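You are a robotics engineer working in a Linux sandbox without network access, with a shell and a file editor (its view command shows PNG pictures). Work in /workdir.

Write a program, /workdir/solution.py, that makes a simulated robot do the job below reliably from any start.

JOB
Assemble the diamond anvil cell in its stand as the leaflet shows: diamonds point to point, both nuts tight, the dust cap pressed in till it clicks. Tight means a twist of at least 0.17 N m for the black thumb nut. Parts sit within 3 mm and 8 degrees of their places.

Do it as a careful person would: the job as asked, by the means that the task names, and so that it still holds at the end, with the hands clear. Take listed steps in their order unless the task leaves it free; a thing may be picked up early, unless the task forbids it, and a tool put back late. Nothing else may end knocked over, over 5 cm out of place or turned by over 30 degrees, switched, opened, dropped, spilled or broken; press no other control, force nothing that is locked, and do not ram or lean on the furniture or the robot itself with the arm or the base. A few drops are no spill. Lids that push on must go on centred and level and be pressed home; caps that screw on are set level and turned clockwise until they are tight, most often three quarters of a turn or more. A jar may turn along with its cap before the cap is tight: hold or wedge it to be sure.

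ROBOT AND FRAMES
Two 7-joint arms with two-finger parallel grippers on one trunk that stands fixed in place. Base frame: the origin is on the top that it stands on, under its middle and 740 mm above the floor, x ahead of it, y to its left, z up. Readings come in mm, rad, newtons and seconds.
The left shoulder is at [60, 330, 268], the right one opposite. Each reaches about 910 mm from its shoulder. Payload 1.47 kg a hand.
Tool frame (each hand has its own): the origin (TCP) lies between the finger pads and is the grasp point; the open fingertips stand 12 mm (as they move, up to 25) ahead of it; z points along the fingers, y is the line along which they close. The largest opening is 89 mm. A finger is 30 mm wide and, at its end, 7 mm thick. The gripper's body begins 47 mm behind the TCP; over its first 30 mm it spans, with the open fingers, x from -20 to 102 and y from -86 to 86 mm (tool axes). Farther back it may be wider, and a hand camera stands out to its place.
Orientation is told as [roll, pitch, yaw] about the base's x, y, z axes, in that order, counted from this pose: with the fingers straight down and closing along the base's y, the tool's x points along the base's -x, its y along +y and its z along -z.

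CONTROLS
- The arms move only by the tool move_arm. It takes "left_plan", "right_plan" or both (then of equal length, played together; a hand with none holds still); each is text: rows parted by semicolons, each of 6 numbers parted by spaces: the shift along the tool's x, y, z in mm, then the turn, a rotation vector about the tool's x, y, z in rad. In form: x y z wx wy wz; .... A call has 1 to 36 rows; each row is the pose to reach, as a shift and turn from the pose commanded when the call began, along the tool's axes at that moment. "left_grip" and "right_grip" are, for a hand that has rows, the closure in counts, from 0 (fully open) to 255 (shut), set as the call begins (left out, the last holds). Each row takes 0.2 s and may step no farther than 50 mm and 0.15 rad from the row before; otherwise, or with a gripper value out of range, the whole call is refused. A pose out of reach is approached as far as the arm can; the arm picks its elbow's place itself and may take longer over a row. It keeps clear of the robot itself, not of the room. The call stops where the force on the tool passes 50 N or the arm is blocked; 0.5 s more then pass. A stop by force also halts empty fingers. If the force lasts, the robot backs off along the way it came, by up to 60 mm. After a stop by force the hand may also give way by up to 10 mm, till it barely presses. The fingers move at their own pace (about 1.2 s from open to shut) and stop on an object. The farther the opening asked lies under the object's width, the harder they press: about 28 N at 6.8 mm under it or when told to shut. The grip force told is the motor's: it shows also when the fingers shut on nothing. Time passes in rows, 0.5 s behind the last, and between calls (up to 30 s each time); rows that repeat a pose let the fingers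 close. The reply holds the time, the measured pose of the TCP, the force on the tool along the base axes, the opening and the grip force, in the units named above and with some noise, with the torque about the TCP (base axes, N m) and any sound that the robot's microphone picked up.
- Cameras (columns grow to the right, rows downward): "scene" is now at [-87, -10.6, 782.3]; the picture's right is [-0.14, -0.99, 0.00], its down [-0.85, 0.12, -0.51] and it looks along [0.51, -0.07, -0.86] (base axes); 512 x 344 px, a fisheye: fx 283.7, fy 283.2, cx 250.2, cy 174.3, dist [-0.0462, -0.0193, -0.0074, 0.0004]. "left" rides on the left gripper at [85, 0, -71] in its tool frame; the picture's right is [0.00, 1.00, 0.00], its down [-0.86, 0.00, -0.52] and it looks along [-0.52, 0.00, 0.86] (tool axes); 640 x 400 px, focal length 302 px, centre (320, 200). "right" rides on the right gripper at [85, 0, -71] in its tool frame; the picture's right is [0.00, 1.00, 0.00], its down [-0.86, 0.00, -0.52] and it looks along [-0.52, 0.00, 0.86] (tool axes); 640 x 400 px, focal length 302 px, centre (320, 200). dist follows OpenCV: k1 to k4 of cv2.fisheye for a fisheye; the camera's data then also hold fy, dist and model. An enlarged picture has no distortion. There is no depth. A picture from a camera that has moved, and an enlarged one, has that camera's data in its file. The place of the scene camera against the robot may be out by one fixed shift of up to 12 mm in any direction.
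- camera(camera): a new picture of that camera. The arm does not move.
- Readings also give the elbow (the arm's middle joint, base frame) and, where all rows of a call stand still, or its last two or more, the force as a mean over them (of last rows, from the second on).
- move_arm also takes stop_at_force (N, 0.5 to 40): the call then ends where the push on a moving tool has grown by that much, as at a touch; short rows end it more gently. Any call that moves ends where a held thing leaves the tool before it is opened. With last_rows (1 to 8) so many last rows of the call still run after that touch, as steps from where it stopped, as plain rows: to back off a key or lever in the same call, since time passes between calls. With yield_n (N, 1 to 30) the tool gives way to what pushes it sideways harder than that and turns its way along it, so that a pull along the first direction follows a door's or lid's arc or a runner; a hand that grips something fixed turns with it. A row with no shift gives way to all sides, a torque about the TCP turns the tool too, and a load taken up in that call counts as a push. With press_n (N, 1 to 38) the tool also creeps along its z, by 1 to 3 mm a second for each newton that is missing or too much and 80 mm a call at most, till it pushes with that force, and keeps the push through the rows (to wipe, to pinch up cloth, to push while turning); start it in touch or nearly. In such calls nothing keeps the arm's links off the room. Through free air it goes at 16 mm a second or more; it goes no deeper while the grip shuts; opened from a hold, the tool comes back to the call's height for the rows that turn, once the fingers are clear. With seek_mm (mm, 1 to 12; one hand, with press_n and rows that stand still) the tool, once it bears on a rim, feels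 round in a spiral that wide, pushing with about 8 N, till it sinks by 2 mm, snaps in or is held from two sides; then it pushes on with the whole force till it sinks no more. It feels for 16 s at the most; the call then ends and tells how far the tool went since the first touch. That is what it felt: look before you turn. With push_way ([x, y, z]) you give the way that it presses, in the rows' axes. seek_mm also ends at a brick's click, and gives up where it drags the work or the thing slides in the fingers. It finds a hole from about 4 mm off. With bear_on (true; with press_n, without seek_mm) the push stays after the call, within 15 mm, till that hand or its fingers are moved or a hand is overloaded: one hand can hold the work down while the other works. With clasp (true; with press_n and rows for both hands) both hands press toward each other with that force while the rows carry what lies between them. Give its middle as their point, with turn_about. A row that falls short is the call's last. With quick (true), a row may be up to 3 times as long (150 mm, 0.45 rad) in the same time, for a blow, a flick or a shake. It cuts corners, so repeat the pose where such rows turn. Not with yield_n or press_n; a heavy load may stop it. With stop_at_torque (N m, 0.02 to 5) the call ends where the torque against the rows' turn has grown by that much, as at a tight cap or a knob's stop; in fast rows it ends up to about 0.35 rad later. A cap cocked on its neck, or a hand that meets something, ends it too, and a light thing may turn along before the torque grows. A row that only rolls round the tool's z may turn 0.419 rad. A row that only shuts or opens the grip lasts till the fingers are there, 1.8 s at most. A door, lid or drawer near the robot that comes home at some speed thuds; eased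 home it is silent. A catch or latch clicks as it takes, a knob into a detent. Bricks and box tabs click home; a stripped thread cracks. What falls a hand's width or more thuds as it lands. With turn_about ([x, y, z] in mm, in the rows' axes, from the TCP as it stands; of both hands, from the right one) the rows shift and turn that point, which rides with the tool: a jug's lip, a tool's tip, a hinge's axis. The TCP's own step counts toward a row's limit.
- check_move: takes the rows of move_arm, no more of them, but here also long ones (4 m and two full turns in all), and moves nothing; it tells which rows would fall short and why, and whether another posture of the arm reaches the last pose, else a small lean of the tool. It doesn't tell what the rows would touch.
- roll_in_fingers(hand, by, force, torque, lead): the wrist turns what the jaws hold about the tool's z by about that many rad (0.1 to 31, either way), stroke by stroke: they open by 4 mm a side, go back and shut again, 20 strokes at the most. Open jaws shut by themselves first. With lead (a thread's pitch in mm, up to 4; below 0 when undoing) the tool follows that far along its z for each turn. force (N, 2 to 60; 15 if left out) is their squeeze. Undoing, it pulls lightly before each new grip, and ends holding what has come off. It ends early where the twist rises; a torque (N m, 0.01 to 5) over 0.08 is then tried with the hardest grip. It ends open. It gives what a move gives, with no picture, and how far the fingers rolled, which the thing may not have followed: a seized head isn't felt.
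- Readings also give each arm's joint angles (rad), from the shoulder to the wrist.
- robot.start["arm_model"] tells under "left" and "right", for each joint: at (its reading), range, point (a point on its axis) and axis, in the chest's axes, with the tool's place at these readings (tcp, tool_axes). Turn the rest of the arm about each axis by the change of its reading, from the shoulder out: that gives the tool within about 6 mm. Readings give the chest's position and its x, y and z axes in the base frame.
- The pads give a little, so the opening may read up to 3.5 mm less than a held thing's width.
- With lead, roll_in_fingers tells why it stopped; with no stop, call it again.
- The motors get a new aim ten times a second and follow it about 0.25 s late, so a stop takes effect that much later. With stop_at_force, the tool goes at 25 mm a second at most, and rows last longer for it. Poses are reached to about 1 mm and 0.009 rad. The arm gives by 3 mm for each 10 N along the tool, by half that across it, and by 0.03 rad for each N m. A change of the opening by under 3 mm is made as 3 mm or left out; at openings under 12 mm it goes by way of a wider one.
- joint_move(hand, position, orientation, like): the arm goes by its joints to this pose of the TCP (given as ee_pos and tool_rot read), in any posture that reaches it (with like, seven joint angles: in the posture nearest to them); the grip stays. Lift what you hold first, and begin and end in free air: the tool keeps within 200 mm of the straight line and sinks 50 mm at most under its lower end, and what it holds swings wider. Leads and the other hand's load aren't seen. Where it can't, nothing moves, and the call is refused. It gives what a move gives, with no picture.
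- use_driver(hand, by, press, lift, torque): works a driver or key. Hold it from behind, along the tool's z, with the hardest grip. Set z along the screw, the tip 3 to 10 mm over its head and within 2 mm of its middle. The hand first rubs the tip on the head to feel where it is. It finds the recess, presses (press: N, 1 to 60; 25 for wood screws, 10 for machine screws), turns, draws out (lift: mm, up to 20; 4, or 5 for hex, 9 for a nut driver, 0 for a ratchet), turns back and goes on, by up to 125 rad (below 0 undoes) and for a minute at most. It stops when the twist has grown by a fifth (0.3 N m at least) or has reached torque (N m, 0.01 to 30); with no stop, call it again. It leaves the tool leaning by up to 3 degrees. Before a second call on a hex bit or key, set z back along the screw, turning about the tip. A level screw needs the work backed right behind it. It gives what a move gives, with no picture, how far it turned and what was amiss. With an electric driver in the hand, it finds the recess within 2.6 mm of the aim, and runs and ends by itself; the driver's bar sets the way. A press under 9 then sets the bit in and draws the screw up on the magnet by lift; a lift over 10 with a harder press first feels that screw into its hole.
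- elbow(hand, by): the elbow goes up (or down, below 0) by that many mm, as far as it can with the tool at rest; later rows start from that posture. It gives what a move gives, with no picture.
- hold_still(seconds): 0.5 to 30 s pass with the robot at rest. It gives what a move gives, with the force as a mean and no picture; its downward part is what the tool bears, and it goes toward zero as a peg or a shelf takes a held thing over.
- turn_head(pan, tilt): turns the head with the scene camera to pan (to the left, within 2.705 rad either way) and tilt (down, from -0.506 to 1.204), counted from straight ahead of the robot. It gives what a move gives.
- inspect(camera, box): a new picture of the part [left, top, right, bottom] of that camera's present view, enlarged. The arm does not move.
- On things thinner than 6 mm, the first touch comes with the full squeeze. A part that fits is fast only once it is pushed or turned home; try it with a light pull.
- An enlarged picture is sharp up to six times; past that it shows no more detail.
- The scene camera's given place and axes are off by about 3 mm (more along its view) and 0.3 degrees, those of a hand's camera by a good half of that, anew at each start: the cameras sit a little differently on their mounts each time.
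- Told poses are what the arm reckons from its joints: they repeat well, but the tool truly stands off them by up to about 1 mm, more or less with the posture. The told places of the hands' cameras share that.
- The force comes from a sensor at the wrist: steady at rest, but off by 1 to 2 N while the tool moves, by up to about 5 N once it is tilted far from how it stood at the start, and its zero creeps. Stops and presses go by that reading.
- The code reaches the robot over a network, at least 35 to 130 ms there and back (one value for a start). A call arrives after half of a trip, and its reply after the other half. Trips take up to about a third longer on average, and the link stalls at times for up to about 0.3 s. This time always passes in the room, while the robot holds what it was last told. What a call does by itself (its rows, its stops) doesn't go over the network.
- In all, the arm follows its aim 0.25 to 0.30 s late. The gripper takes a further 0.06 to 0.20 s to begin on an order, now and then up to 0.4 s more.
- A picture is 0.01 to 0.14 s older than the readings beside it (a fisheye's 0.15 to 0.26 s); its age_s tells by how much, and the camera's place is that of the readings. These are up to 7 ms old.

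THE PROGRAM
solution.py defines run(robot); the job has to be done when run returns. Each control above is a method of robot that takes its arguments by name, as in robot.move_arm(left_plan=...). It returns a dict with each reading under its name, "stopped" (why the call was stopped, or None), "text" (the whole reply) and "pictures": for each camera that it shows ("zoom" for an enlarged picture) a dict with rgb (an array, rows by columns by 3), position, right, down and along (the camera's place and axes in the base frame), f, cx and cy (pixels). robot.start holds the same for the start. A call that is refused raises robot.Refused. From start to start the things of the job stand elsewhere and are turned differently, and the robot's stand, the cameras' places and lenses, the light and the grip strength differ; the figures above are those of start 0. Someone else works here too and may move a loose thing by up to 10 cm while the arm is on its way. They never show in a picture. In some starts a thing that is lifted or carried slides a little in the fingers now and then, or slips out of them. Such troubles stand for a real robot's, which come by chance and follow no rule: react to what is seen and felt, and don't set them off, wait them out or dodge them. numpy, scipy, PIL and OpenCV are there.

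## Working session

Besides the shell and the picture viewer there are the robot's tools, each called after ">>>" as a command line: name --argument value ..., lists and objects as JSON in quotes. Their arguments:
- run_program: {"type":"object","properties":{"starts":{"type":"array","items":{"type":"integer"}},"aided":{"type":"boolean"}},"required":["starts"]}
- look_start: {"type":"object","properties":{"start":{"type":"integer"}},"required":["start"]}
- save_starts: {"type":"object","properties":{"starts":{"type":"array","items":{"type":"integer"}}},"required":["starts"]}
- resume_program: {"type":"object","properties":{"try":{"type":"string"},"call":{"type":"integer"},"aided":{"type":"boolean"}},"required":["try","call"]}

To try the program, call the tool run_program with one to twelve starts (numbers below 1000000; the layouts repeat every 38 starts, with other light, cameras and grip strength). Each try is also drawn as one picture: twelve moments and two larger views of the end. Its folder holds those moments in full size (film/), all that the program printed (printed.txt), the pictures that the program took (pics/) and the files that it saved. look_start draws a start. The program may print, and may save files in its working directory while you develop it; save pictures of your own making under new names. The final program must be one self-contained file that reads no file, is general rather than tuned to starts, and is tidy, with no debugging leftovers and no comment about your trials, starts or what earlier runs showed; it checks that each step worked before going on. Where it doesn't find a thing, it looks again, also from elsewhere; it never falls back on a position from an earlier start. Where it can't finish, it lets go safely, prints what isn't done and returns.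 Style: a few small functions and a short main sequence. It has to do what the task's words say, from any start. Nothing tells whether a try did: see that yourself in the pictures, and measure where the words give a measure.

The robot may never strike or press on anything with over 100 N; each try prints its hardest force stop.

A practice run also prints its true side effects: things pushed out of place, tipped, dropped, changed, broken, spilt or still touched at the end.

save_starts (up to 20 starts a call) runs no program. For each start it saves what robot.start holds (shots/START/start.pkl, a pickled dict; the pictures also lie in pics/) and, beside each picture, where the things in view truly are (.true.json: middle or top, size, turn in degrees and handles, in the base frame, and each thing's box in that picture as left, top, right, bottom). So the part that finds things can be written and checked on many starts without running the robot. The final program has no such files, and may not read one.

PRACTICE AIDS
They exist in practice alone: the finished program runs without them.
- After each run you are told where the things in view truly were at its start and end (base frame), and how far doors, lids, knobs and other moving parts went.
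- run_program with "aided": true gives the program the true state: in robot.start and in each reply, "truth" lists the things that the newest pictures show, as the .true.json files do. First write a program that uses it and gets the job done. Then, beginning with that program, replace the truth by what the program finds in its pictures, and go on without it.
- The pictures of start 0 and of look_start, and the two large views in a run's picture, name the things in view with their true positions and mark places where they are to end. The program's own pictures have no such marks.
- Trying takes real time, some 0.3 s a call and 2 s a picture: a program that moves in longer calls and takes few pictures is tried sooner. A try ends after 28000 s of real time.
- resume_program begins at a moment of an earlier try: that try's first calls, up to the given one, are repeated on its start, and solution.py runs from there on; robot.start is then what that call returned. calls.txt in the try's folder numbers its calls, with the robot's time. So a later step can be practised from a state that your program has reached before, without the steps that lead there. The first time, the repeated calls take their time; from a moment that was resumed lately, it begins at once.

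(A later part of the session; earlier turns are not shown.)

>>> run_program --starts '[2,5,6,7,8,16]' --aided true

```text
start 2: the program crashed; ended at 31 s after 15 calls; force stops 0; side effects: none; picture: runs/027_start2/film.png
truly, at the start (base frame, mm): blue loading stand middle [203.0, -51.0, 13.0], turned 19.0 degrees; brass rocker middle [150.0, -150.0, 11.0], turned 9.0 degrees; studded platen middle [275.0, 156.0, 46.0], turned -88.0 degrees; drilled platen middle [177.0, 176.0, 12.0], turned 41.0 degrees; copper gasket ring middle [156.0, -210.0, 15.0], turned 3.0 degrees; guide pin middle [317.0, -193.0, 38.0], turned 84.0 degrees; blue spring stack middle [363.0, -294.0, 5.0], turned 154.0 degrees; guide pin middle [312.0, -241.0, 38.0], turned 84.0 degrees; black thumb nut middle [349.0, -369.0, 8.0], turned -84.0 degrees; black thumb nut middle [281.0, -338.0, 16.0], turned 98.0 degrees; sponge middle [433.0, -604.0, 126.0]; anvil cell leaflet middle [520.0, -81.0, 133.0], turned -89.0 degrees; lint-free cloth middle [241.0, -583.0, 111.0], its own corners [[329.0, -656.0, 111.0], [314.0, -499.0, 112.0], [157.0, -512.0, 113.0], [172.0, -668.0, 111.0]], 100% lying open; sponge middle [543.0, -614.0, 126.0]; platen board middle [293.0, 118.0, 4.0], turned -94.0 degrees; anvil board middle [246.0, -259.0, 11.0], turned -96.0 degrees
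truly, at the end (base frame, mm): blue loading stand middle [203.0, -51.0, 13.0], turned 19.0 degrees; brass rocker middle [150.0, -150.0, 11.0], turned 9.0 degrees; diamond anvil middle [240.0, -171.0, 16.0], turned 84.0 degrees; studded platen middle [275.0, 156.0, 46.0], turned -88.0 degrees; drilled platen middle [177.0, 176.0, 12.0], turned 41.0 degrees; diamond anvil middle [257.0, -235.0, 18.0], turned 84.0 degrees; copper gasket ring middle [156.0, -210.0, 15.0], turned 3.0 degrees; guide pin middle [317.0, -193.0, 38.0], turned 84.0 degrees; blue spring stack middle [363.0, -294.0, 5.0], turned 154.0 degrees; guide pin middle [312.0, -241.0, 38.0], turned 84.0 degrees; blue spring stack middle [236.0, -356.0, 13.0], turned 62.0 degrees; black thumb nut middle [349.0, -369.0, 8.0], turned -84.0 degrees; black thumb nut middle [281.0, -338.0, 16.0], turned 98.0 degrees; red dust cap middle [76.0, -255.0, 9.0], turned -105.0 degrees; blue lab t-shirt middle [493.0, 333.0, 48.0], its own corners (two of the hem, then the upper outer ends) [[495.0, 428.0, 8.0], [511.0, 321.0, 6.0], [372.0, 426.0, 16.0], [560.0, 396.0, 5.0]], the middle of its top edge [450.0, 226.0, 8.0], 12% lying open; laundry basket middle [470.0, 327.0, 45.0], turned 174.0 degrees
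Traceback (most recent call last):
  File "solution.py", line 1432, in _
    try: old(SPY)
         ~~~^^^^^
  File "solution.py", line 1337, in run
    if not persist(robot, bench, action):
           ~~~~~~~^^^^^^^^^^^^^^^^^^^^^^
  File "solution.py", line 1384, in <lambda>
    new=lambda *a,**k:f(old,*a,**k)
                      ~^^^^^^^^^^^^
  File "solution.py", line 1447, in _
    CUR[0]=bench.step; r=old(robot,bench,action)
                         ~~~^^^^^^^^^^^^^^^^^^^^
  File "solution.py", line 1384, in <lambda>
    new=lambda *a,**k:f(old,*a,**k)
                      ~^^^^^^^^^^^^
  File "solution.py", line 1427, in _
    return old(robot,bench,act)
  File "solution.py", line 1319, in persist
    survey(bench)
    ~~~~~~^^^^^^^
  File "solution.py", line 1023, in survey
    views = bench.look_round()
  File "solution.py", line 1384, in <lambda>
    new=lambda *a,**k:f(old,*a,**k)
                      ~^^^^^^^^^^^^
  File "solution.py", line 1410, in _
    v=old(bench); say('look round k%d'%keep('over',v,things=pk(bench.boards+bench.scenery+bench.loose),stand=bench.stand,done=len(bench.done))); return v
                  ~~~^^^^^^^^^^^^^^^^^^^^^^^^^^^^^^^^^^^^^^^^^^^^^^^^^^^^^^^^^^^^^^^^^^^^^^^^^^^^^^^^^^^^^^^^^^^^^^^^^^^^^^^^^^^^^^^^^^^^^^^^^^
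  File "solution.py", line 1349, in say
    def say(*a): print(*a,file=OUT,flush=True)
                 ~~~~~^^^^^^^^^^^^^^^^^^^^^^^^
TypeError: print() got an unexpected keyword argument 'file'

During handling of the above exception, another exception occurred:

Traceback (most recent call last):
  File "solution.py", line 1384, in <lambda>
    new=lambda *a,**k:f(old,*a,**k)
                      ~^^^^^^^^^^^^
  File "solution.py", line 1433, in _
    except Exception: say(traceback.format_exc()); _print('CRASH')
                      ~~~^^^^^^^^^^^^^^^^^^^^^^^^
  File "solution.py", line 1349, in say
    def say(*a): print(*a,file=OUT,flush=True)
                 ~~~~~^^^^^^^^^^^^^^^^^^^^^^^^
TypeError: print() got an unexpected keyword argument 'file'

start 5: the program crashed; ended at 30 s after 15 calls; force stops 0; side effects: none; picture: runs/027_start5/film.png
truly, at the start (base frame, mm): blue loading stand middle [326.0, -126.0, 13.0], turned -130.0 degrees; brass rocker middle [256.0, -280.0, 14.0], turned -95.0 degrees; diamond anvil middle [294.0, -257.0, 16.0], turned 87.0 degrees; studded platen middle [366.0, 75.0, 46.0], turned -166.0 degrees; drilled platen middle [220.0, 55.0, 14.0], turned 27.0 degrees; copper gasket ring middle [300.0, -343.0, 15.0], turned -32.0 degrees; guide pin middle [350.0, -260.0, 38.0], turned 87.0 degrees; blue spring stack middle [389.0, -316.0, 9.0], turned 92.0 degrees; guide pin middle [347.0, -308.0, 38.0], turned 87.0 degrees; blue spring stack middle [294.0, -410.0, 13.0], turned -106.0 degrees; black thumb nut middle [386.0, -409.0, 9.0], turned 130.0 degrees; black thumb nut middle [400.0, -360.0, 12.0], turned 90.0 degrees; anvil cell leaflet middle [541.0, -136.0, 133.0], turned -92.0 degrees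; platen board middle [301.0, 60.0, 4.0], turned -94.0 degrees; sponge middle [483.0, -665.0, 126.0]; lint-free cloth middle [290.0, -652.0, 111.0], its own corners [[381.0, -722.0, 111.0], [359.0, -566.0, 112.0], [203.0, -585.0, 113.0], [225.0, -741.0, 111.0]], 100% lying open
truly, at the end (base frame, mm): blue loading stand middle [326.0, -126.0, 13.0], turned -130.0 degrees; brass rocker middle [256.0, -280.0, 14.0], turned -95.0 degrees; diamond anvil middle [294.0, -257.0, 16.0], turned 87.0 degrees; studded platen middle [366.0, 75.0, 46.0], turned -166.0 degrees; drilled platen middle [220.0, 55.0, 14.0], turned 27.0 degrees; diamond anvil middle [291.0, -305.0, 18.0], turned 87.0 degrees; copper gasket ring middle [300.0, -343.0, 15.0], turned -32.0 degrees; guide pin middle [350.0, -260.0, 38.0], turned 87.0 degrees; blue spring stack middle [389.0, -316.0, 9.0], turned 92.0 degrees; guide pin middle [347.0, -308.0, 38.0], turned 87.0 degrees; blue spring stack middle [294.0, -410.0, 13.0], turned -106.0 degrees; black thumb nut middle [386.0, -409.0, 9.0], turned 130.0 degrees; black thumb nut middle [400.0, -360.0, 12.0], turned 90.0 degrees; red dust cap middle [134.0, -384.0, 9.0], turned 34.0 degrees; blue lab t-shirt middle [503.0, 274.0, 48.0], its own corners (two of the hem, then the upper outer ends) [[500.0, 368.0, 8.0], [521.0, 262.0, 6.0], [378.0, 361.0, 16.0], [567.0, 339.0, 5.0]], the middle of its top edge [464.0, 165.0, 8.0], 12% lying open; laundry basket middle [480.0, 267.0, 45.0], turned 177.0 degrees
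Traceback (most recent call last):
  File "solution.py", line 1432, in _
    try: old(SPY)
         ~~~^^^^^
  File "solution.py", line 1337, in run
    if not persist(robot, bench, action):
           ~~~~~~~^^^^^^^^^^^^^^^^^^^^^^
  File "solution.py", line 1384, in <lambda>
    new=lambda *a,**k:f(old,*a,**k)
                      ~^^^^^^^^^^^^
  File "solution.py", line 1447, in _
    CUR[0]=bench.step; r=old(robot,bench,action)
                         ~~~^^^^^^^^^^^^^^^^^^^^
  File "solution.py", line 1384, in <lambda>
    new=lambda *a,**k:f(old,*a,**k)
                      ~^^^^^^^^^^^^
  File "solution.py", line 1427, in _
    return old(robot,bench,act)
  File "solution.py", line 1319, in persist
    survey(bench)
    ~~~~~~^^^^^^^
  File "solution.py", line 1023, in survey
    views = bench.look_round()
  File "solution.py", line 1384, in <lambda>
    new=lambda *a,**k:f(old,*a,**k)
                      ~^^^^^^^^^^^^
  File "solution.py", line 1410, in _
    v=old(bench); say('look round k%d'%keep('over',v,things=pk(bench.boards+bench.scenery+bench.loose),stand=bench.stand,done=len(bench.done))); return v
                  ~~~^^^^^^^^^^^^^^^^^^^^^^^^^^^^^^^^^^^^^^^^^^^^^^^^^^^^^^^^^^^^^^^^^^^^^^^^^^^^^^^^^^^^^^^^^^^^^^^^^^^^^^^^^^^^^^^^^^^^^^^^^^
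  File "solution.py", line 1349, in say
    def say(*a): print(*a,file=OUT,flush=True)
                 ~~~~~^^^^^^^^^^^^^^^^^^^^^^^^
TypeError: print() got an unexpected keyword argument 'file'

During handling of the above exception, another exception occurred:

Traceback (most recent call last):
  File "solution.py", line 1384, in <lambda>
    new=lambda *a,**k:f(old,*a,**k)
                      ~^^^^^^^^^^^^
  File "solution.py", line 1433, in _
    except Exception: say(traceback.format_exc()); _print('CRASH')
                      ~~~^^^^^^^^^^^^^^^^^^^^^^^^
  File "solution.py", line 1349, in say
    def say(*a): print(*a,file=OUT,flush=True)
                 ~~~~~^^^^^^^^^^^^^^^^^^^^^^^^
TypeError: print() got an unexpected keyword argument 'file'

start 6: the program crashed; ended at 31 s after 15 calls; force stops 0; side effects: none; picture: runs/027_start6/film.png
truly, at the start (base frame, mm): blue loading stand middle [275.0, -48.0, 13.0], turned 38.0 degrees; brass rocker middle [287.0, -170.0, 14.0], turned -31.0 degrees; studded platen middle [346.0, 142.0, 46.0], turned 100.0 degrees; drilled platen middle [270.0, 152.0, 14.0], turned 117.0 degrees; diamond anvil middle [357.0, -237.0, 18.0], turned 97.0 degrees; copper gasket ring middle [269.0, -278.0, 15.0], turned -126.0 degrees; guide pin middle [406.0, -182.0, 38.0], turned 97.0 degrees; blue spring stack middle [464.0, -264.0, 7.0], turned -68.0 degrees; guide pin middle [412.0, -230.0, 38.0], turned 97.0 degrees; blue spring stack middle [396.0, -136.0, 5.0], turned 78.0 degrees; black thumb nut middle [381.0, -342.0, 16.0], turned 34.0 degrees; black thumb nut middle [457.0, -340.0, 16.0], turned 178.0 degrees; lint-free cloth middle [387.0, -574.0, 111.0], its own corners [[486.0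, -633.0, 111.0], [447.0, -481.0, 112.0], [294.0, -517.0, 113.0], [333.0, -669.0, 111.0]], 100% lying open; sponge middle [581.0, -566.0, 126.0]; anvil cell leaflet middle [615.0, -30.0, 133.0], turned -86.0 degrees; anvil board middle [352.0, -262.0, 11.0], turned -83.0 degrees
truly, at the end (base frame, mm): blue loading stand middle [275.0, -48.0, 13.0], turned 38.0 degrees; brass rocker middle [287.0, -170.0, 14.0], turned -31.0 degrees; diamond anvil middle [307.0, -207.0, 16.0], turned 142.0 degrees; studded platen middle [346.0, 142.0, 46.0], turned 100.0 degrees; drilled platen middle [270.0, 152.0, 14.0], turned 117.0 degrees; diamond anvil middle [357.0, -237.0, 18.0], turned 97.0 degrees; copper gasket ring middle [269.0, -278.0, 15.0], turned -126.0 degrees; guide pin middle [406.0, -182.0, 38.0], turned 97.0 degrees; blue spring stack middle [464.0, -264.0, 7.0], turned -68.0 degrees; guide pin middle [412.0, -230.0, 38.0], turned 97.0 degrees; blue spring stack middle [396.0, -136.0, 5.0], turned 78.0 degrees; black thumb nut middle [381.0, -342.0, 16.0], turned 34.0 degrees; black thumb nut middle [457.0, -340.0, 16.0], turned 178.0 degrees; red dust cap middle [280.0, -336.0, 17.0], turned 177.0 degrees; blue lab t-shirt middle [497.0, 369.0, 48.0], its own corners (two of the hem, then the upper outer ends) [[484.0, 463.0, 8.0], [517.0, 360.0, 6.0], [364.0, 442.0, 16.0], [553.0, 442.0, 5.0]], the middle of its top edge [471.0, 257.0, 8.0], 12% lying open; laundry basket middle [475.0, 360.0, 45.0], turned -177.0 degrees
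Traceback (most recent call last):
  File "solution.py", line 1432, in _
    try: old(SPY)
         ~~~^^^^^
  File "solution.py", line 1337, in run
    if not persist(robot, bench, action):
           ~~~~~~~^^^^^^^^^^^^^^^^^^^^^^
  File "solution.py", line 1384, in <lambda>
    new=lambda *a,**k:f(old,*a,**k)
                      ~^^^^^^^^^^^^
  File "solution.py", line 1447, in _
    CUR[0]=bench.step; r=old(robot,bench,action)
                         ~~~^^^^^^^^^^^^^^^^^^^^
  File "solution.py", line 1384, in <lambda>
    new=lambda *a,**k:f(old,*a,**k)
                      ~^^^^^^^^^^^^
  File "solution.py", line 1427, in _
    return old(robot,bench,act)
  File "solution.py", line 1319, in persist
    survey(bench)
    ~~~~~~^^^^^^^
  File "solution.py", line 1023, in survey
    views = bench.look_round()
  File "solution.py", line 1384, in <lambda>
    new=lambda *a,**k:f(old,*a,**k)
                      ~^^^^^^^^^^^^
  File "solution.py", line 1410, in _
    v=old(bench); say('look round k%d'%keep('over',v,things=pk(bench.boards+bench.scenery+bench.loose),stand=bench.stand,done=len(bench.done))); return v
                  ~~~^^^^^^^^^^^^^^^^^^^^^^^^^^^^^^^^^^^^^^^^^^^^^^^^^^^^^^^^^^^^^^^^^^^^^^^^^^^^^^^^^^^^^^^^^^^^^^^^^^^^^^^^^^^^^^^^^^^^^^^^^^
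  File "solution.py", line 1349, in say
    def say(*a): print(*a,file=OUT,flush=True)
                 ~~~~~^^^^^^^^^^^^^^^^^^^^^^^^
TypeError: print() got an unexpected keyword argument 'file'

During handling of the above exception, another exception occurred:

Traceback (most recent call last):
  File "solution.py", line 1384, in <lambda>
    new=lambda *a,**k:f(old,*a,**k)
                      ~^^^^^^^^^^^^
  File "solution.py", line 1433, in _
    except Exception: say(traceback.format_exc()); _print('CRASH')
                      ~~~^^^^^^^^^^^^^^^^^^^^^^^^
  File "solution.py", line 1349, in say
    def say(*a): print(*a,file=OUT,flush=True)
                 ~~~~~^^^^^^^^^^^^^^^^^^^^^^^^
TypeError: print() got an unexpected keyword argument 'file'

start 7: the program crashed; ended at 31 s after 15 calls; force stops 0; side effects: none; picture: runs/027_start7/film.png
truly, at the start (base frame, mm): blue loading stand middle [335.0, -44.0, 13.0], turned -16.0 degrees; brass rocker middle [233.0, -223.0, 14.0], turned -2.0 degrees; studded platen middle [381.0, 83.0, 46.0], turned 166.0 degrees; drilled platen middle [272.0, 159.0, 14.0], turned -147.0 degrees; copper gasket ring middle [229.0, -164.0, 13.0], turned 45.0 degrees; guide pin middle [398.0, -181.0, 38.0], turned 88.0 degrees; blue spring stack middle [409.0, -158.0, 13.0], turned 175.0 degrees; guide pin middle [396.0, -229.0, 38.0], turned 88.0 degrees; black thumb nut middle [368.0, -301.0, 16.0], turned -14.0 degrees; black thumb nut middle [439.0, -330.0, 9.0], turned -65.0 degrees; sponge middle [542.0, -583.0, 126.0]; anvil cell leaflet middle [567.0, -61.0, 133.0], turned -95.0 degrees; lint-free cloth middle [348.0, -575.0, 111.0], its own corners [[441.0, -642.0, 111.0], [415.0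, -487.0, 112.0], [260.0, -510.0, 113.0], [286.0, -665.0, 111.0]], 100% lying open; anvil board middle [331.0, -251.0, 11.0], turned -92.0 degrees; sponge middle [652.0, -586.0, 126.0]; platen board middle [326.0, 147.0, 4.0], turned -92.0 degrees
truly, at the end (base frame, mm): blue loading stand middle [335.0, -44.0, 13.0], turned -16.0 degrees; brass rocker middle [233.0, -223.0, 14.0], turned -2.0 degrees; diamond anvil middle [261.0, -268.0, 16.0], turned -97.0 degrees; studded platen middle [381.0, 83.0, 46.0], turned 166.0 degrees; drilled platen middle [272.0, 159.0, 14.0], turned -147.0 degrees; diamond anvil middle [340.0, -228.0, 18.0], turned 88.0 degrees; copper gasket ring middle [229.0, -164.0, 13.0], turned 45.0 degrees; guide pin middle [398.0, -181.0, 38.0], turned 88.0 degrees; blue spring stack middle [409.0, -158.0, 13.0], turned 175.0 degrees; guide pin middle [396.0, -229.0, 38.0], turned 88.0 degrees; blue spring stack middle [312.0, -346.0, 13.0], turned 177.0 degrees; black thumb nut middle [368.0, -301.0, 16.0], turned -14.0 degrees; black thumb nut middle [439.0, -330.0, 9.0], turned -65.0 degrees; red dust cap middle [162.0, -241.0, 9.0], turned -30.0 degrees; blue lab t-shirt middle [537.0, 356.0, 48.0], its own corners (two of the hem, then the upper outer ends) [[532.0, 450.0, 8.0], [556.0, 345.0, 6.0], [410.0, 440.0, 16.0], [599.0, 424.0, 5.0]], the middle of its top edge [501.0, 246.0, 8.0], 12% lying open; laundry basket middle [514.0, 349.0, 45.0], turned 178.0 degrees
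Traceback (most recent call last):
  File "solution.py", line 1432, in _
    try: old(SPY)
         ~~~^^^^^
  File "solution.py", line 1337, in run
    if not persist(robot, bench, action):
           ~~~~~~~^^^^^^^^^^^^^^^^^^^^^^
  File "solution.py", line 1384, in <lambda>
    new=lambda *a,**k:f(old,*a,**k)
                      ~^^^^^^^^^^^^
  File "solution.py", line 1447, in _
    CUR[0]=bench.step; r=old(robot,bench,action)
                         ~~~^^^^^^^^^^^^^^^^^^^^
  File "solution.py", line 1384, in <lambda>
    new=lambda *a,**k:f(old,*a,**k)
                      ~^^^^^^^^^^^^
  File "solution.py", line 1427, in _
    return old(robot,bench,act)
  File "solution.py", line 1319, in persist
    survey(bench)
    ~~~~~~^^^^^^^
  File "solution.py", line 1023, in survey
    views = bench.look_round()
  File "solution.py", line 1384, in <lambda>
    new=lambda *a,**k:f(old,*a,**k)
                      ~^^^^^^^^^^^^
  File "solution.py", line 1410, in _
    v=old(bench); say('look round k%d'%keep('over',v,things=pk(bench.boards+bench.scenery+bench.loose),stand=bench.stand,done=len(bench.done))); return v
                  ~~~^^^^^^^^^^^^^^^^^^^^^^^^^^^^^^^^^^^^^^^^^^^^^^^^^^^^^^^^^^^^^^^^^^^^^^^^^^^^^^^^^^^^^^^^^^^^^^^^^^^^^^^^^^^^^^^^^^^^^^^^^^
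  File "solution.py", line 1349, in say
    def say(*a): print(*a,file=OUT,flush=True)
                 ~~~~~^^^^^^^^^^^^^^^^^^^^^^^^
TypeError: print() got an unexpected keyword argument 'file'

During handling of the above exception, another exception occurred:

Traceback (most recent call last):
  File "solution.py", line 1384, in <lambda>
    new=lambda *a,**k:f(old,*a,**k)
                      ~^^^^^^^^^^^^
  File "solution.py", line 1433, in _
    except Exception: say(traceback.format_exc()); _print('CRASH')
                      ~~~^^^^^^^^^^^^^^^^^^^^^^^^
  File "solution.py", line 1349, in say
    def say(*a): print(*a,file=OUT,flush=True)
                 ~~~~~^^^^^^^^^^^^^^^^^^^^^^^^
TypeError: print() got an unexpected keyword argument 'file'

start 8: the program crashed; ended at 31 s after 15 calls; force stops 0; side effects: none; picture: runs/027_start8/film.png
truly, at the start (base frame, mm): blue loading stand middle [307.0, -45.0, 13.0], turned -176.0 degrees; diamond anvil middle [287.0, -167.0, 8.0], turned 173.0 degrees; studded platen middle [366.0, 147.0, 46.0], turned 147.0 degrees; drilled platen middle [212.0, 129.0, 14.0], turned -150.0 degrees; copper gasket ring middle [188.0, -213.0, 15.0], turned 64.0 degrees; guide pin middle [339.0, -212.0, 38.0], turned 84.0 degrees; blue spring stack middle [366.0, -388.0, 7.0], turned -115.0 degrees; guide pin middle [335.0, -260.0, 38.0], turned 84.0 degrees; blue spring stack middle [319.0, -171.0, 5.0], turned -161.0 degrees; black thumb nut middle [351.0, -296.0, 16.0], turned 82.0 degrees; black thumb nut middle [325.0, -355.0, 16.0], turned 84.0 degrees; sponge middle [455.0, -622.0, 126.0]; sponge middle [565.0, -633.0, 126.0]; lint-free cloth middle [263.0, -601.0, 111.0], its own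 corners [[351.0, -674.0, 111.0], [336.0, -518.0, 112.0], [179.0, -530.0, 113.0], [194.0, -687.0, 111.0]], 100% lying open; anvil cell leaflet middle [537.0, -116.0, 133.0], turned -88.0 degrees; platen board middle [307.0, 111.0, 4.0], turned -96.0 degrees
truly, at the end (base frame, mm): blue loading stand middle [307.0, -45.0, 13.0], turned -176.0 degrees; brass rocker middle [159.0, -283.0, 10.0], turned -15.0 degrees; diamond anvil middle [287.0, -167.0, 8.0], turned 173.0 degrees; studded platen middle [366.0, 147.0, 46.0], turned 147.0 degrees; drilled platen middle [212.0, 129.0, 14.0], turned -150.0 degrees; diamond anvil middle [279.0, -254.0, 18.0], turned 84.0 degrees; copper gasket ring middle [188.0, -213.0, 15.0], turned 64.0 degrees; guide pin middle [339.0, -212.0, 38.0], turned 84.0 degrees; blue spring stack middle [366.0, -388.0, 7.0], turned -115.0 degrees; guide pin middle [335.0, -260.0, 38.0], turned 84.0 degrees; blue spring stack middle [319.0, -171.0, 5.0], turned -161.0 degrees; black thumb nut middle [351.0, -296.0, 16.0], turned 82.0 degrees; black thumb nut middle [325.0, -355.0, 16.0], turned 84.0 degrees; red dust cap middle [189.0, -390.0, 9.0], turned 174.0 degrees; blue lab t-shirt middle [516.0, 314.0, 48.0], its own corners (two of the hem, then the upper outer ends) [[517.0, 409.0, 8.0], [534.0, 302.0, 6.0], [395.0, 407.0, 16.0], [583.0, 377.0, 5.0]], the middle of its top edge [473.0, 207.0, 8.0], 12% lying open; laundry basket middle [493.0, 309.0, 45.0], turned 174.0 degrees
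Traceback (most recent call last):
  File "solution.py", line 1432, in _
    try: old(SPY)
         ~~~^^^^^
  File "solution.py", line 1337, in run
    if not persist(robot, bench, action):
           ~~~~~~~^^^^^^^^^^^^^^^^^^^^^^
  File "solution.py", line 1384, in <lambda>
    new=lambda *a,**k:f(old,*a,**k)
                      ~^^^^^^^^^^^^
  File "solution.py", line 1447, in _
    CUR[0]=bench.step; r=old(robot,bench,action)
                         ~~~^^^^^^^^^^^^^^^^^^^^
  File "solution.py", line 1384, in <lambda>
    new=lambda *a,**k:f(old,*a,**k)
                      ~^^^^^^^^^^^^
  File "solution.py", line 1427, in _
    return old(robot,bench,act)
  File "solution.py", line 1319, in persist
    survey(bench)
    ~~~~~~^^^^^^^
  File "solution.py", line 1023, in survey
    views = bench.look_round()
  File "solution.py", line 1384, in <lambda>
    new=lambda *a,**k:f(old,*a,**k)
                      ~^^^^^^^^^^^^
  File "solution.py", line 1410, in _
    v=old(bench); say('look round k%d'%keep('over',v,things=pk(bench.boards+bench.scenery+bench.loose),stand=bench.stand,done=len(bench.done))); return v
                  ~~~^^^^^^^^^^^^^^^^^^^^^^^^^^^^^^^^^^^^^^^^^^^^^^^^^^^^^^^^^^^^^^^^^^^^^^^^^^^^^^^^^^^^^^^^^^^^^^^^^^^^^^^^^^^^^^^^^^^^^^^^^^
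  File "solution.py", line 1349, in say
    def say(*a): print(*a,file=OUT,flush=True)
                 ~~~~~^^^^^^^^^^^^^^^^^^^^^^^^
TypeError: print() got an unexpected keyword argument 'file'

During handling of the above exception, another exception occurred:

Traceback (most recent call last):
  File "solution.py", line 1384, in <lambda>
    new=lambda *a,**k:f(old,*a,**k)
                      ~^^^^^^^^^^^^
  File "solution.py", line 1433, in _
    except Exception: say(traceback.format_exc()); _print('CRASH')
                      ~~~^^^^^^^^^^^^^^^^^^^^^^^^
  File "solution.py", line 1349, in say
    def say(*a): print(*a,file=OUT,flush=True)
                 ~~~~~^^^^^^^^^^^^^^^^^^^^^^^^
TypeError: print() got an unexpected keyword argument 'file'

start 16: the program crashed; ended at 31 s after 15 calls; force stops 0; side effects: none; picture: runs/027_start16/film.png
truly, at the start (base frame, mm): blue loading stand middle [339.0, -50.0, 13.0], turned -68.0 degrees; brass rocker middle [202.0, -261.0, 14.0], turned 57.0 degrees; studded platen middle [354.0, 164.0, 46.0], turned -126.0 degrees; drilled platen middle [222.0, 173.0, 14.0], turned 66.0 degrees; copper gasket ring middle [203.0, -178.0, 15.0], turned -104.0 degrees; guide pin middle [357.0, -186.0, 38.0], turned 86.0 degrees; blue spring stack middle [341.0, -321.0, 13.0], turned -50.0 degrees; guide pin middle [354.0, -234.0, 38.0], turned 86.0 degrees; black thumb nut middle [387.0, -232.0, 16.0], turned -9.0 degrees; black thumb nut middle [375.0, -373.0, 8.0], turned -109.0 degrees; anvil cell leaflet middle [562.0, -42.0, 133.0], turned -85.0 degrees; sponge middle [487.0, -592.0, 126.0]; lint-free cloth middle [294.0, -579.0, 111.0], its own corners [[385.0, -648.0, 111.0], [364.0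, -492.0, 112.0], [208.0, -511.0, 113.0], [229.0, -667.0, 111.0]], 100% lying open; sponge middle [597.0, -599.0, 126.0]; platen board middle [295.0, 139.0, 4.0], turned -101.0 degrees; blue lab t-shirt middle [514.0, 346.0, 48.0], its own corners (two of the hem, then the upper outer ends) [[512.0, 440.0, 8.0], [532.0, 334.0, 6.0], [389.0, 434.0, 16.0], [578.0, 411.0, 5.0]], the middle of its top edge [474.0, 237.0, 8.0], 12% lying open
truly, at the end (base frame, mm): blue loading stand middle [339.0, -50.0, 13.0], turned -68.0 degrees; brass rocker middle [202.0, -261.0, 14.0], turned 57.0 degrees; diamond anvil middle [246.0, -166.0, 16.0], turned 166.0 degrees; studded platen middle [354.0, 164.0, 46.0], turned -126.0 degrees; drilled platen middle [222.0, 173.0, 14.0], turned 66.0 degrees; diamond anvil middle [298.0, -231.0, 18.0], turned 86.0 degrees; copper gasket ring middle [203.0, -178.0, 15.0], turned -104.0 degrees; guide pin middle [357.0, -186.0, 38.0], turned 86.0 degrees; blue spring stack middle [341.0, -321.0, 13.0], turned -50.0 degrees; guide pin middle [354.0, -234.0, 38.0], turned 86.0 degrees; blue spring stack middle [273.0, -366.0, 5.0], turned 32.0 degrees; black thumb nut middle [387.0, -232.0, 16.0], turned -9.0 degrees; black thumb nut middle [375.0, -373.0, 8.0], turned -109.0 degrees; red dust cap middle [103.0, -226.0, 9.0], turned 116.0 degrees; blue lab t-shirt middle [514.0, 346.0, 48.0], its own corners (two of the hem, then the upper outer ends) [[512.0, 440.0, 8.0], [532.0, 334.0, 6.0], [389.0, 434.0, 16.0], [578.0, 411.0, 5.0]], the middle of its top edge [474.0, 237.0, 8.0], 12% lying open; laundry basket middle [491.0, 339.0, 45.0], turned 176.0 degrees
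Traceback (most recent call last):
  File "solution.py", line 1432, in _
    try: old(SPY)
         ~~~^^^^^
  File "solution.py", line 1337, in run
    if not persist(robot, bench, action):
           ~~~~~~~^^^^^^^^^^^^^^^^^^^^^^
  File "solution.py", line 1384, in <lambda>
    new=lambda *a,**k:f(old,*a,**k)
                      ~^^^^^^^^^^^^
  File "solution.py", line 1447, in _
    CUR[0]=bench.step; r=old(robot,bench,action)
                         ~~~^^^^^^^^^^^^^^^^^^^^
  File "solution.py", line 1384, in <lambda>
    new=lambda *a,**k:f(old,*a,**k)
                      ~^^^^^^^^^^^^
  File "solution.py", line 1427, in _
    return old(robot,bench,act)
  File "solution.py", line 1319, in persist
    survey(bench)
    ~~~~~~^^^^^^^
  File "solution.py", line 1023, in survey
    views = bench.look_round()
  File "solution.py", line 1384, in <lambda>
    new=lambda *a,**k:f(old,*a,**k)
                      ~^^^^^^^^^^^^
  File "solution.py", line 1410, in _
    v=old(bench); say('look round k%d'%keep('over',v,things=pk(bench.boards+bench.scenery+bench.loose),stand=bench.stand,done=len(bench.done))); return v
                  ~~~^^^^^^^^^^^^^^^^^^^^^^^^^^^^^^^^^^^^^^^^^^^^^^^^^^^^^^^^^^^^^^^^^^^^^^^^^^^^^^^^^^^^^^^^^^^^^^^^^^^^^^^^^^^^^^^^^^^^^^^^^^
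  File "solution.py", line 1349, in say
    def say(*a): print(*a,file=OUT,flush=True)
                 ~~~~~^^^^^^^^^^^^^^^^^^^^^^^^
TypeError: print() got an unexpected keyword argument 'file'

During handling of the above exception, another exception occurred:

Traceback (most recent call last):
  File "solution.py", line 1384, in <lambda>
    new=lambda *a,**k:f(old,*a,**k)
                      ~^^^^^^^^^^^^
  File "solution.py", line 1433, in _
    except Exception: say(traceback.format_exc()); _print('CRASH')
                      ~~~^^^^^^^^^^^^^^^^^^^^^^^^
  File "solution.py", line 1349, in say
    def say(*a): print(*a,file=OUT,flush=True)
                 ~~~~~^^^^^^^^^^^^^^^^^^^^^^^^
TypeError: print() got an unexpected keyword argument 'file'
```

```bash
cd /workdir && cat mk.sh && cat devlib.py && cat drop.py && wc -l src/*
```

```text
#!/bin/bash
# usage: mk.sh [extra files]: core sources + extras -> solution.py
cd /workdir; cat src/[a-z]_*.py "$@" > solution.py; python3 -m py_compile solution.py

import pickle,time,sys,traceback
np.set_printoptions(precision=1, suppress=True, linewidth=170)
LOG=[]; OUT=open('log.txt','w'); SPY=None; T0=time.time()
def say(*a): print(*a,file=OUT,flush=True)
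_print=print
def print(*a,**k):
    if k: _print(*a,**k)
    else: say('!!',*a); a[0].startswith('Not') or _print(*[str(x)[:90] for x in a])
def extras(r): return {k:v for k,v in r.items() if v is not None and v!='row 1' and 'joints allow' not in k and not k.startswith(('left_','right_','truth','pict','text','chest','head','stopped in','stops so far','hardest')) and k!='t'}
class Spy:
    def __init__(s,robot): s.robot=robot; s.start=robot.start; s.Refused=robot.Refused; s.truth=robot.start.get('truth',[]); s.n=0; s.t=0
    def __getattr__(s,k):
        f=getattr(s.robot,k)
        def g(**kw):
            r=f(**kw); s.n+=1; s.last=r; s.t=r.get('t',s.t)
            if r.get('pictures'): s.truth=r.get('truth',s.truth)
            o={a:b for a,b in kw.items() if 'plan' not in a and 'grip' not in a and a!='push_way'}
            if k=='check_move':
                if 'fall short' in r['text']: say('      no:',r['text'][:140].replace('\n',' '))
            elif k not in('camera','inspect','elbow') and (extras(r) or o):
                h=kw.get('hand') or ('left' if 'left_plan' in kw else 'right'); e=extras(r)
                if 'changed by as much' in e.get('stopped',''): e['stopped']='touch'
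                say('      #%d'%s.n,k,o,r[h+'_ee_pos'],'F',r[h+'_force'],'w',r[h+'_gripper_width'],e)
            return r
        return g
def keep(tag,views,**kw):
    LOG.append(tag); pickle.dump(dict(tag=tag,truth=SPY.truth,views=[dict(png=cv2.imencode('.png',v.rgb.astype('u1'))[1],clear=cv2.imencode('.png',v.clear)[1],f=v.f,middle=v.middle,told=v.told,camera=v.camera,white=v.arm.white,blk=pk(v.blockers)) for v in views],**kw),open('k_%03d_%s.pkl'%(len(LOG),tag.replace(' ','_')),'wb'))
    return len(LOG)
def nm(s): return [k for k,v in globals().items() if v is s and k.isupper()][0]
def pk(things): return [(nm(t.solid),t.pose) for t in things]
def show(T): return '%s t%.0f h%.0f'%(T[:3,3],np.degrees(tilt(T)),np.degrees(heading(T[:3,2] if .05<tilt(T)<3.1 else T[:3,0])))
def vs_truth(solid,T):
    w=KINDS[solid].name.split()[0 if solid in PLATENS else -1]; c=apply(T,(0,0,38 if solid is STUDDED else 6 if solid is DRILLED else 1 if solid is ANVIL else 0))
    t=min([t for t in SPY.truth if w in t['name'] and 'size' in t and 'board' not in t['name'] and 'leaflet' not in t['name']],key=lambda t:norm(c-t['centre']),default=None)
    return 'err %s true t%d'%(c-t['centre'],t['tilt']) if t else ''
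def around(owner,name):
    def deco(f):
        old=owner[name] if isinstance(owner,dict) else getattr(owner,name)
        new=lambda *a,**k:f(old,*a,**k)
        if isinstance(owner,dict): owner[name]=new
        else: setattr(owner,name,new)
    return deco
G=globals(); SEEN=[]
@around(G,'convincing')
def _(old,m,views):
    r=old(m,views); SEEN.append((m,r,views)); return r
def seen(): return ' '.join('%s:%.0f/%.2f%s'%(nm(m.solid),m.score,m.share,'' if r else 'x') for m,r,_ in SEEN)
@around(G,'examine')
def _(old,bench,solids,point,expected=None):
    SEEN.clear(); r=old(bench,solids,point,expected)
    n=keep('ex',SEEN[0][2],point=point,expected=expected,matches=[(nm(m.solid),m.pose) for m,_,_ in SEEN],found=r and pk([r])[0])
    say('  examine k%d'%n,point,'->',r and '%s %s %s'%(nm(r.solid),show(r.pose),vs_truth(r.solid,r.pose)),'|',seen()); return r
@around(G,'check_hold')
def _(old,bench,arm):
    SEEN.clear(); a=arm.load.pose
    try: return old(bench,arm)
    finally:
        b=arm.load.pose; n=SEEN and keep('held',SEEN[0][2],hand=arm.pose,before=a,after=b,solid=nm(arm.load.solid),width=arm.opening)
        say('  in hand k%s'%n,b[:3,3]-a[:3,3],np.degrees(rotvec(b@inv(a))),vs_truth(arm.load.solid,arm.pose@b),seen())
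@around(G,'follow_stand')
def _(old,bench,views):
    a=bench.stand; n=keep('stand',views,stand=a,done=len(bench.done)); old(bench,views); say('  stand k%d'%n,bench.stand[:3,3]-a[:3,3],'%.2f'%np.degrees(rotvec(bench.stand@inv(a))[2]))
@around(Bench,'look_round')
def _(old,bench):
    v=old(bench); say('look round k%d'%keep('over',v,things=pk(bench.boards+bench.scenery+bench.loose),stand=bench.stand,done=len(bench.done))); return v
@around(G,'calibrate')
def _(old,bench,arm):
    old(bench,arm); say('mount',arm.name,arm.mount[:3,3],rotvec(arm.mount)*1000,show(bench.stand))
@around(Bench,'choose')
def _(old,bench,options,*a):
    t=time.process_time(); o=old(bench,options,*a); who=sys._getframe(2).f_code.co_name
    if who!='look' or o.cost>8:
        d=' hold phi %.0f at %s w%.0f direct %s'%(180-np.degrees(tilt(o.detail[0].pose)),inv(o.detail[0].pose)[:3,3],o.detail[0].width,o.detail[1]) if who=='take_hold' else ''
        say('   ',who,o.arm.name,'cost %.1f'%o.cost,o.pose[:3,3],'lean',np.degrees(lean_and_yaw(o.pose)[0][:2]),'yaw %.0f'%np.degrees(lean_and_yaw(o.pose)[1]),d,'%.0fs'%(time.process_time()-t))
    return o
@around(G,'persist')
def _(old,robot,bench,action):
    def act(bench):
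        say('== step',len(bench.done) if action is place else action.__name__,nm(bench.step.solid),'call',SPY.n,'t',SPY.t,'real %.0f cpu %.0f'%(time.time()-T0,time.process_time()))
        pickle.dump(dict(boards=pk(bench.boards),scenery=pk(bench.scenery),loose=pk(bench.loose),done=len(bench.done),stand=bench.stand,arms=[(a.mount,a.white) for a in bench.arms]),open('state_%04d.pkl'%SPY.n,'wb'))
        return action(bench)
    return old(robot,bench,act)
@around(G,'run')
def _(old,robot):
    global SPY
    SPY=Spy(robot)
    try: old(SPY)
    except Exception: say(traceback.format_exc()); _print('CRASH')
    say('end t',SPY.t,'real %.0f cpu %.0f'%(time.time()-T0,time.process_time()))

RNG=np.random.default_rng(int(time.time()*1000)%2**31); DROPS={}; CUR=[None]
TRIES=9
@around(Arm,'follow')
def _(old,arm,poses,opening=None):
    if arm.load and len(poses)>9 and DROPS.get(CUR[0],0)>0:
        DROPS[CUR[0]]-=1; k=int(RNG.integers(1,min(len(poses)-4,30))); w=arm.opening
        arm.play(poses[:k]); arm.play(poses[k:k+4],w+12); arm.grip(0); say('  DROP at',poses[k+1][:3,3])
        return 'dropped'
    return old(arm,poses,opening)
@around(G,'persist')
def _(old,robot,bench,action):
    CUR[0]=bench.step; r=old(robot,bench,action)
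    if not r: say('FAILED',nm(bench.step.solid)); FAILS.append(1)
    return r or len(FAILS)<2
FAILS=[]
JOB=[(place,STEPS[k]) for k in (0,5,6,1,2,3,4,7,8,9,12)]
for _,s in JOB: DROPS[s]=1
_p=print
def print(*a): say('!!',*a)
  118 src/a_head.py
   88 src/b_solid.py
   76 src/c_models.py
  237 src/d_vision.py
  185 src/e_arm.py
   69 src/f_ground.py
  121 src/g_bench.py
  156 src/h_survey.py
  185 src/i_hands.py
  109 src/j_main.py
 1344 total
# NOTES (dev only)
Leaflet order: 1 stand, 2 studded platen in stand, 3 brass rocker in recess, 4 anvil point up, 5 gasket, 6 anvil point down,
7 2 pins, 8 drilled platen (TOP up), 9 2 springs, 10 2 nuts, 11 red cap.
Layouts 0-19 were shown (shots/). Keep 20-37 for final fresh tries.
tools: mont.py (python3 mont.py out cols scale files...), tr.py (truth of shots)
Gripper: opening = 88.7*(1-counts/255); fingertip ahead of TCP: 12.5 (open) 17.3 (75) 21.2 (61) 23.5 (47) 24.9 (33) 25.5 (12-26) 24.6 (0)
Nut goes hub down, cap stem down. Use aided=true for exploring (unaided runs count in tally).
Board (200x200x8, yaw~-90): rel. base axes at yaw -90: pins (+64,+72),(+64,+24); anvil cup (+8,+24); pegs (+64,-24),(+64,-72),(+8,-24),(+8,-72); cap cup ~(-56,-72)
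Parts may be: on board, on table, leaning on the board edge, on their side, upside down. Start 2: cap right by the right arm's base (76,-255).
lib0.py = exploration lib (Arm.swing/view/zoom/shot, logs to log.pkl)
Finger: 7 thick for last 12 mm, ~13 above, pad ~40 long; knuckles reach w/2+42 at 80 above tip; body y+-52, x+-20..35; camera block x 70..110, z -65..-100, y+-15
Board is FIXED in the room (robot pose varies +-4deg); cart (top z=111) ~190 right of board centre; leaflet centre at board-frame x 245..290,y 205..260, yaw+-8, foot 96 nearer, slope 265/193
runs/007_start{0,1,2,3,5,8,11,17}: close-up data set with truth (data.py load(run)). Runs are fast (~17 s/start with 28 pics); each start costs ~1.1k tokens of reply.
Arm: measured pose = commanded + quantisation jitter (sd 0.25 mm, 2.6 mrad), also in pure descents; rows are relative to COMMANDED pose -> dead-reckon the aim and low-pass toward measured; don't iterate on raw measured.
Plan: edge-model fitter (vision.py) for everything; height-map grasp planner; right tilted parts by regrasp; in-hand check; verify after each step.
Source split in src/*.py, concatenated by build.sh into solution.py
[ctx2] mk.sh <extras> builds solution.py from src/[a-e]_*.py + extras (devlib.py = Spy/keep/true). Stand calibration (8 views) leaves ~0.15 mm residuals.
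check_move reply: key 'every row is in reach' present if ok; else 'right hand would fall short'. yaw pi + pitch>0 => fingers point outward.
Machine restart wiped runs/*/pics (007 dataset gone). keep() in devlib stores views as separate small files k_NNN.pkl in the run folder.
```

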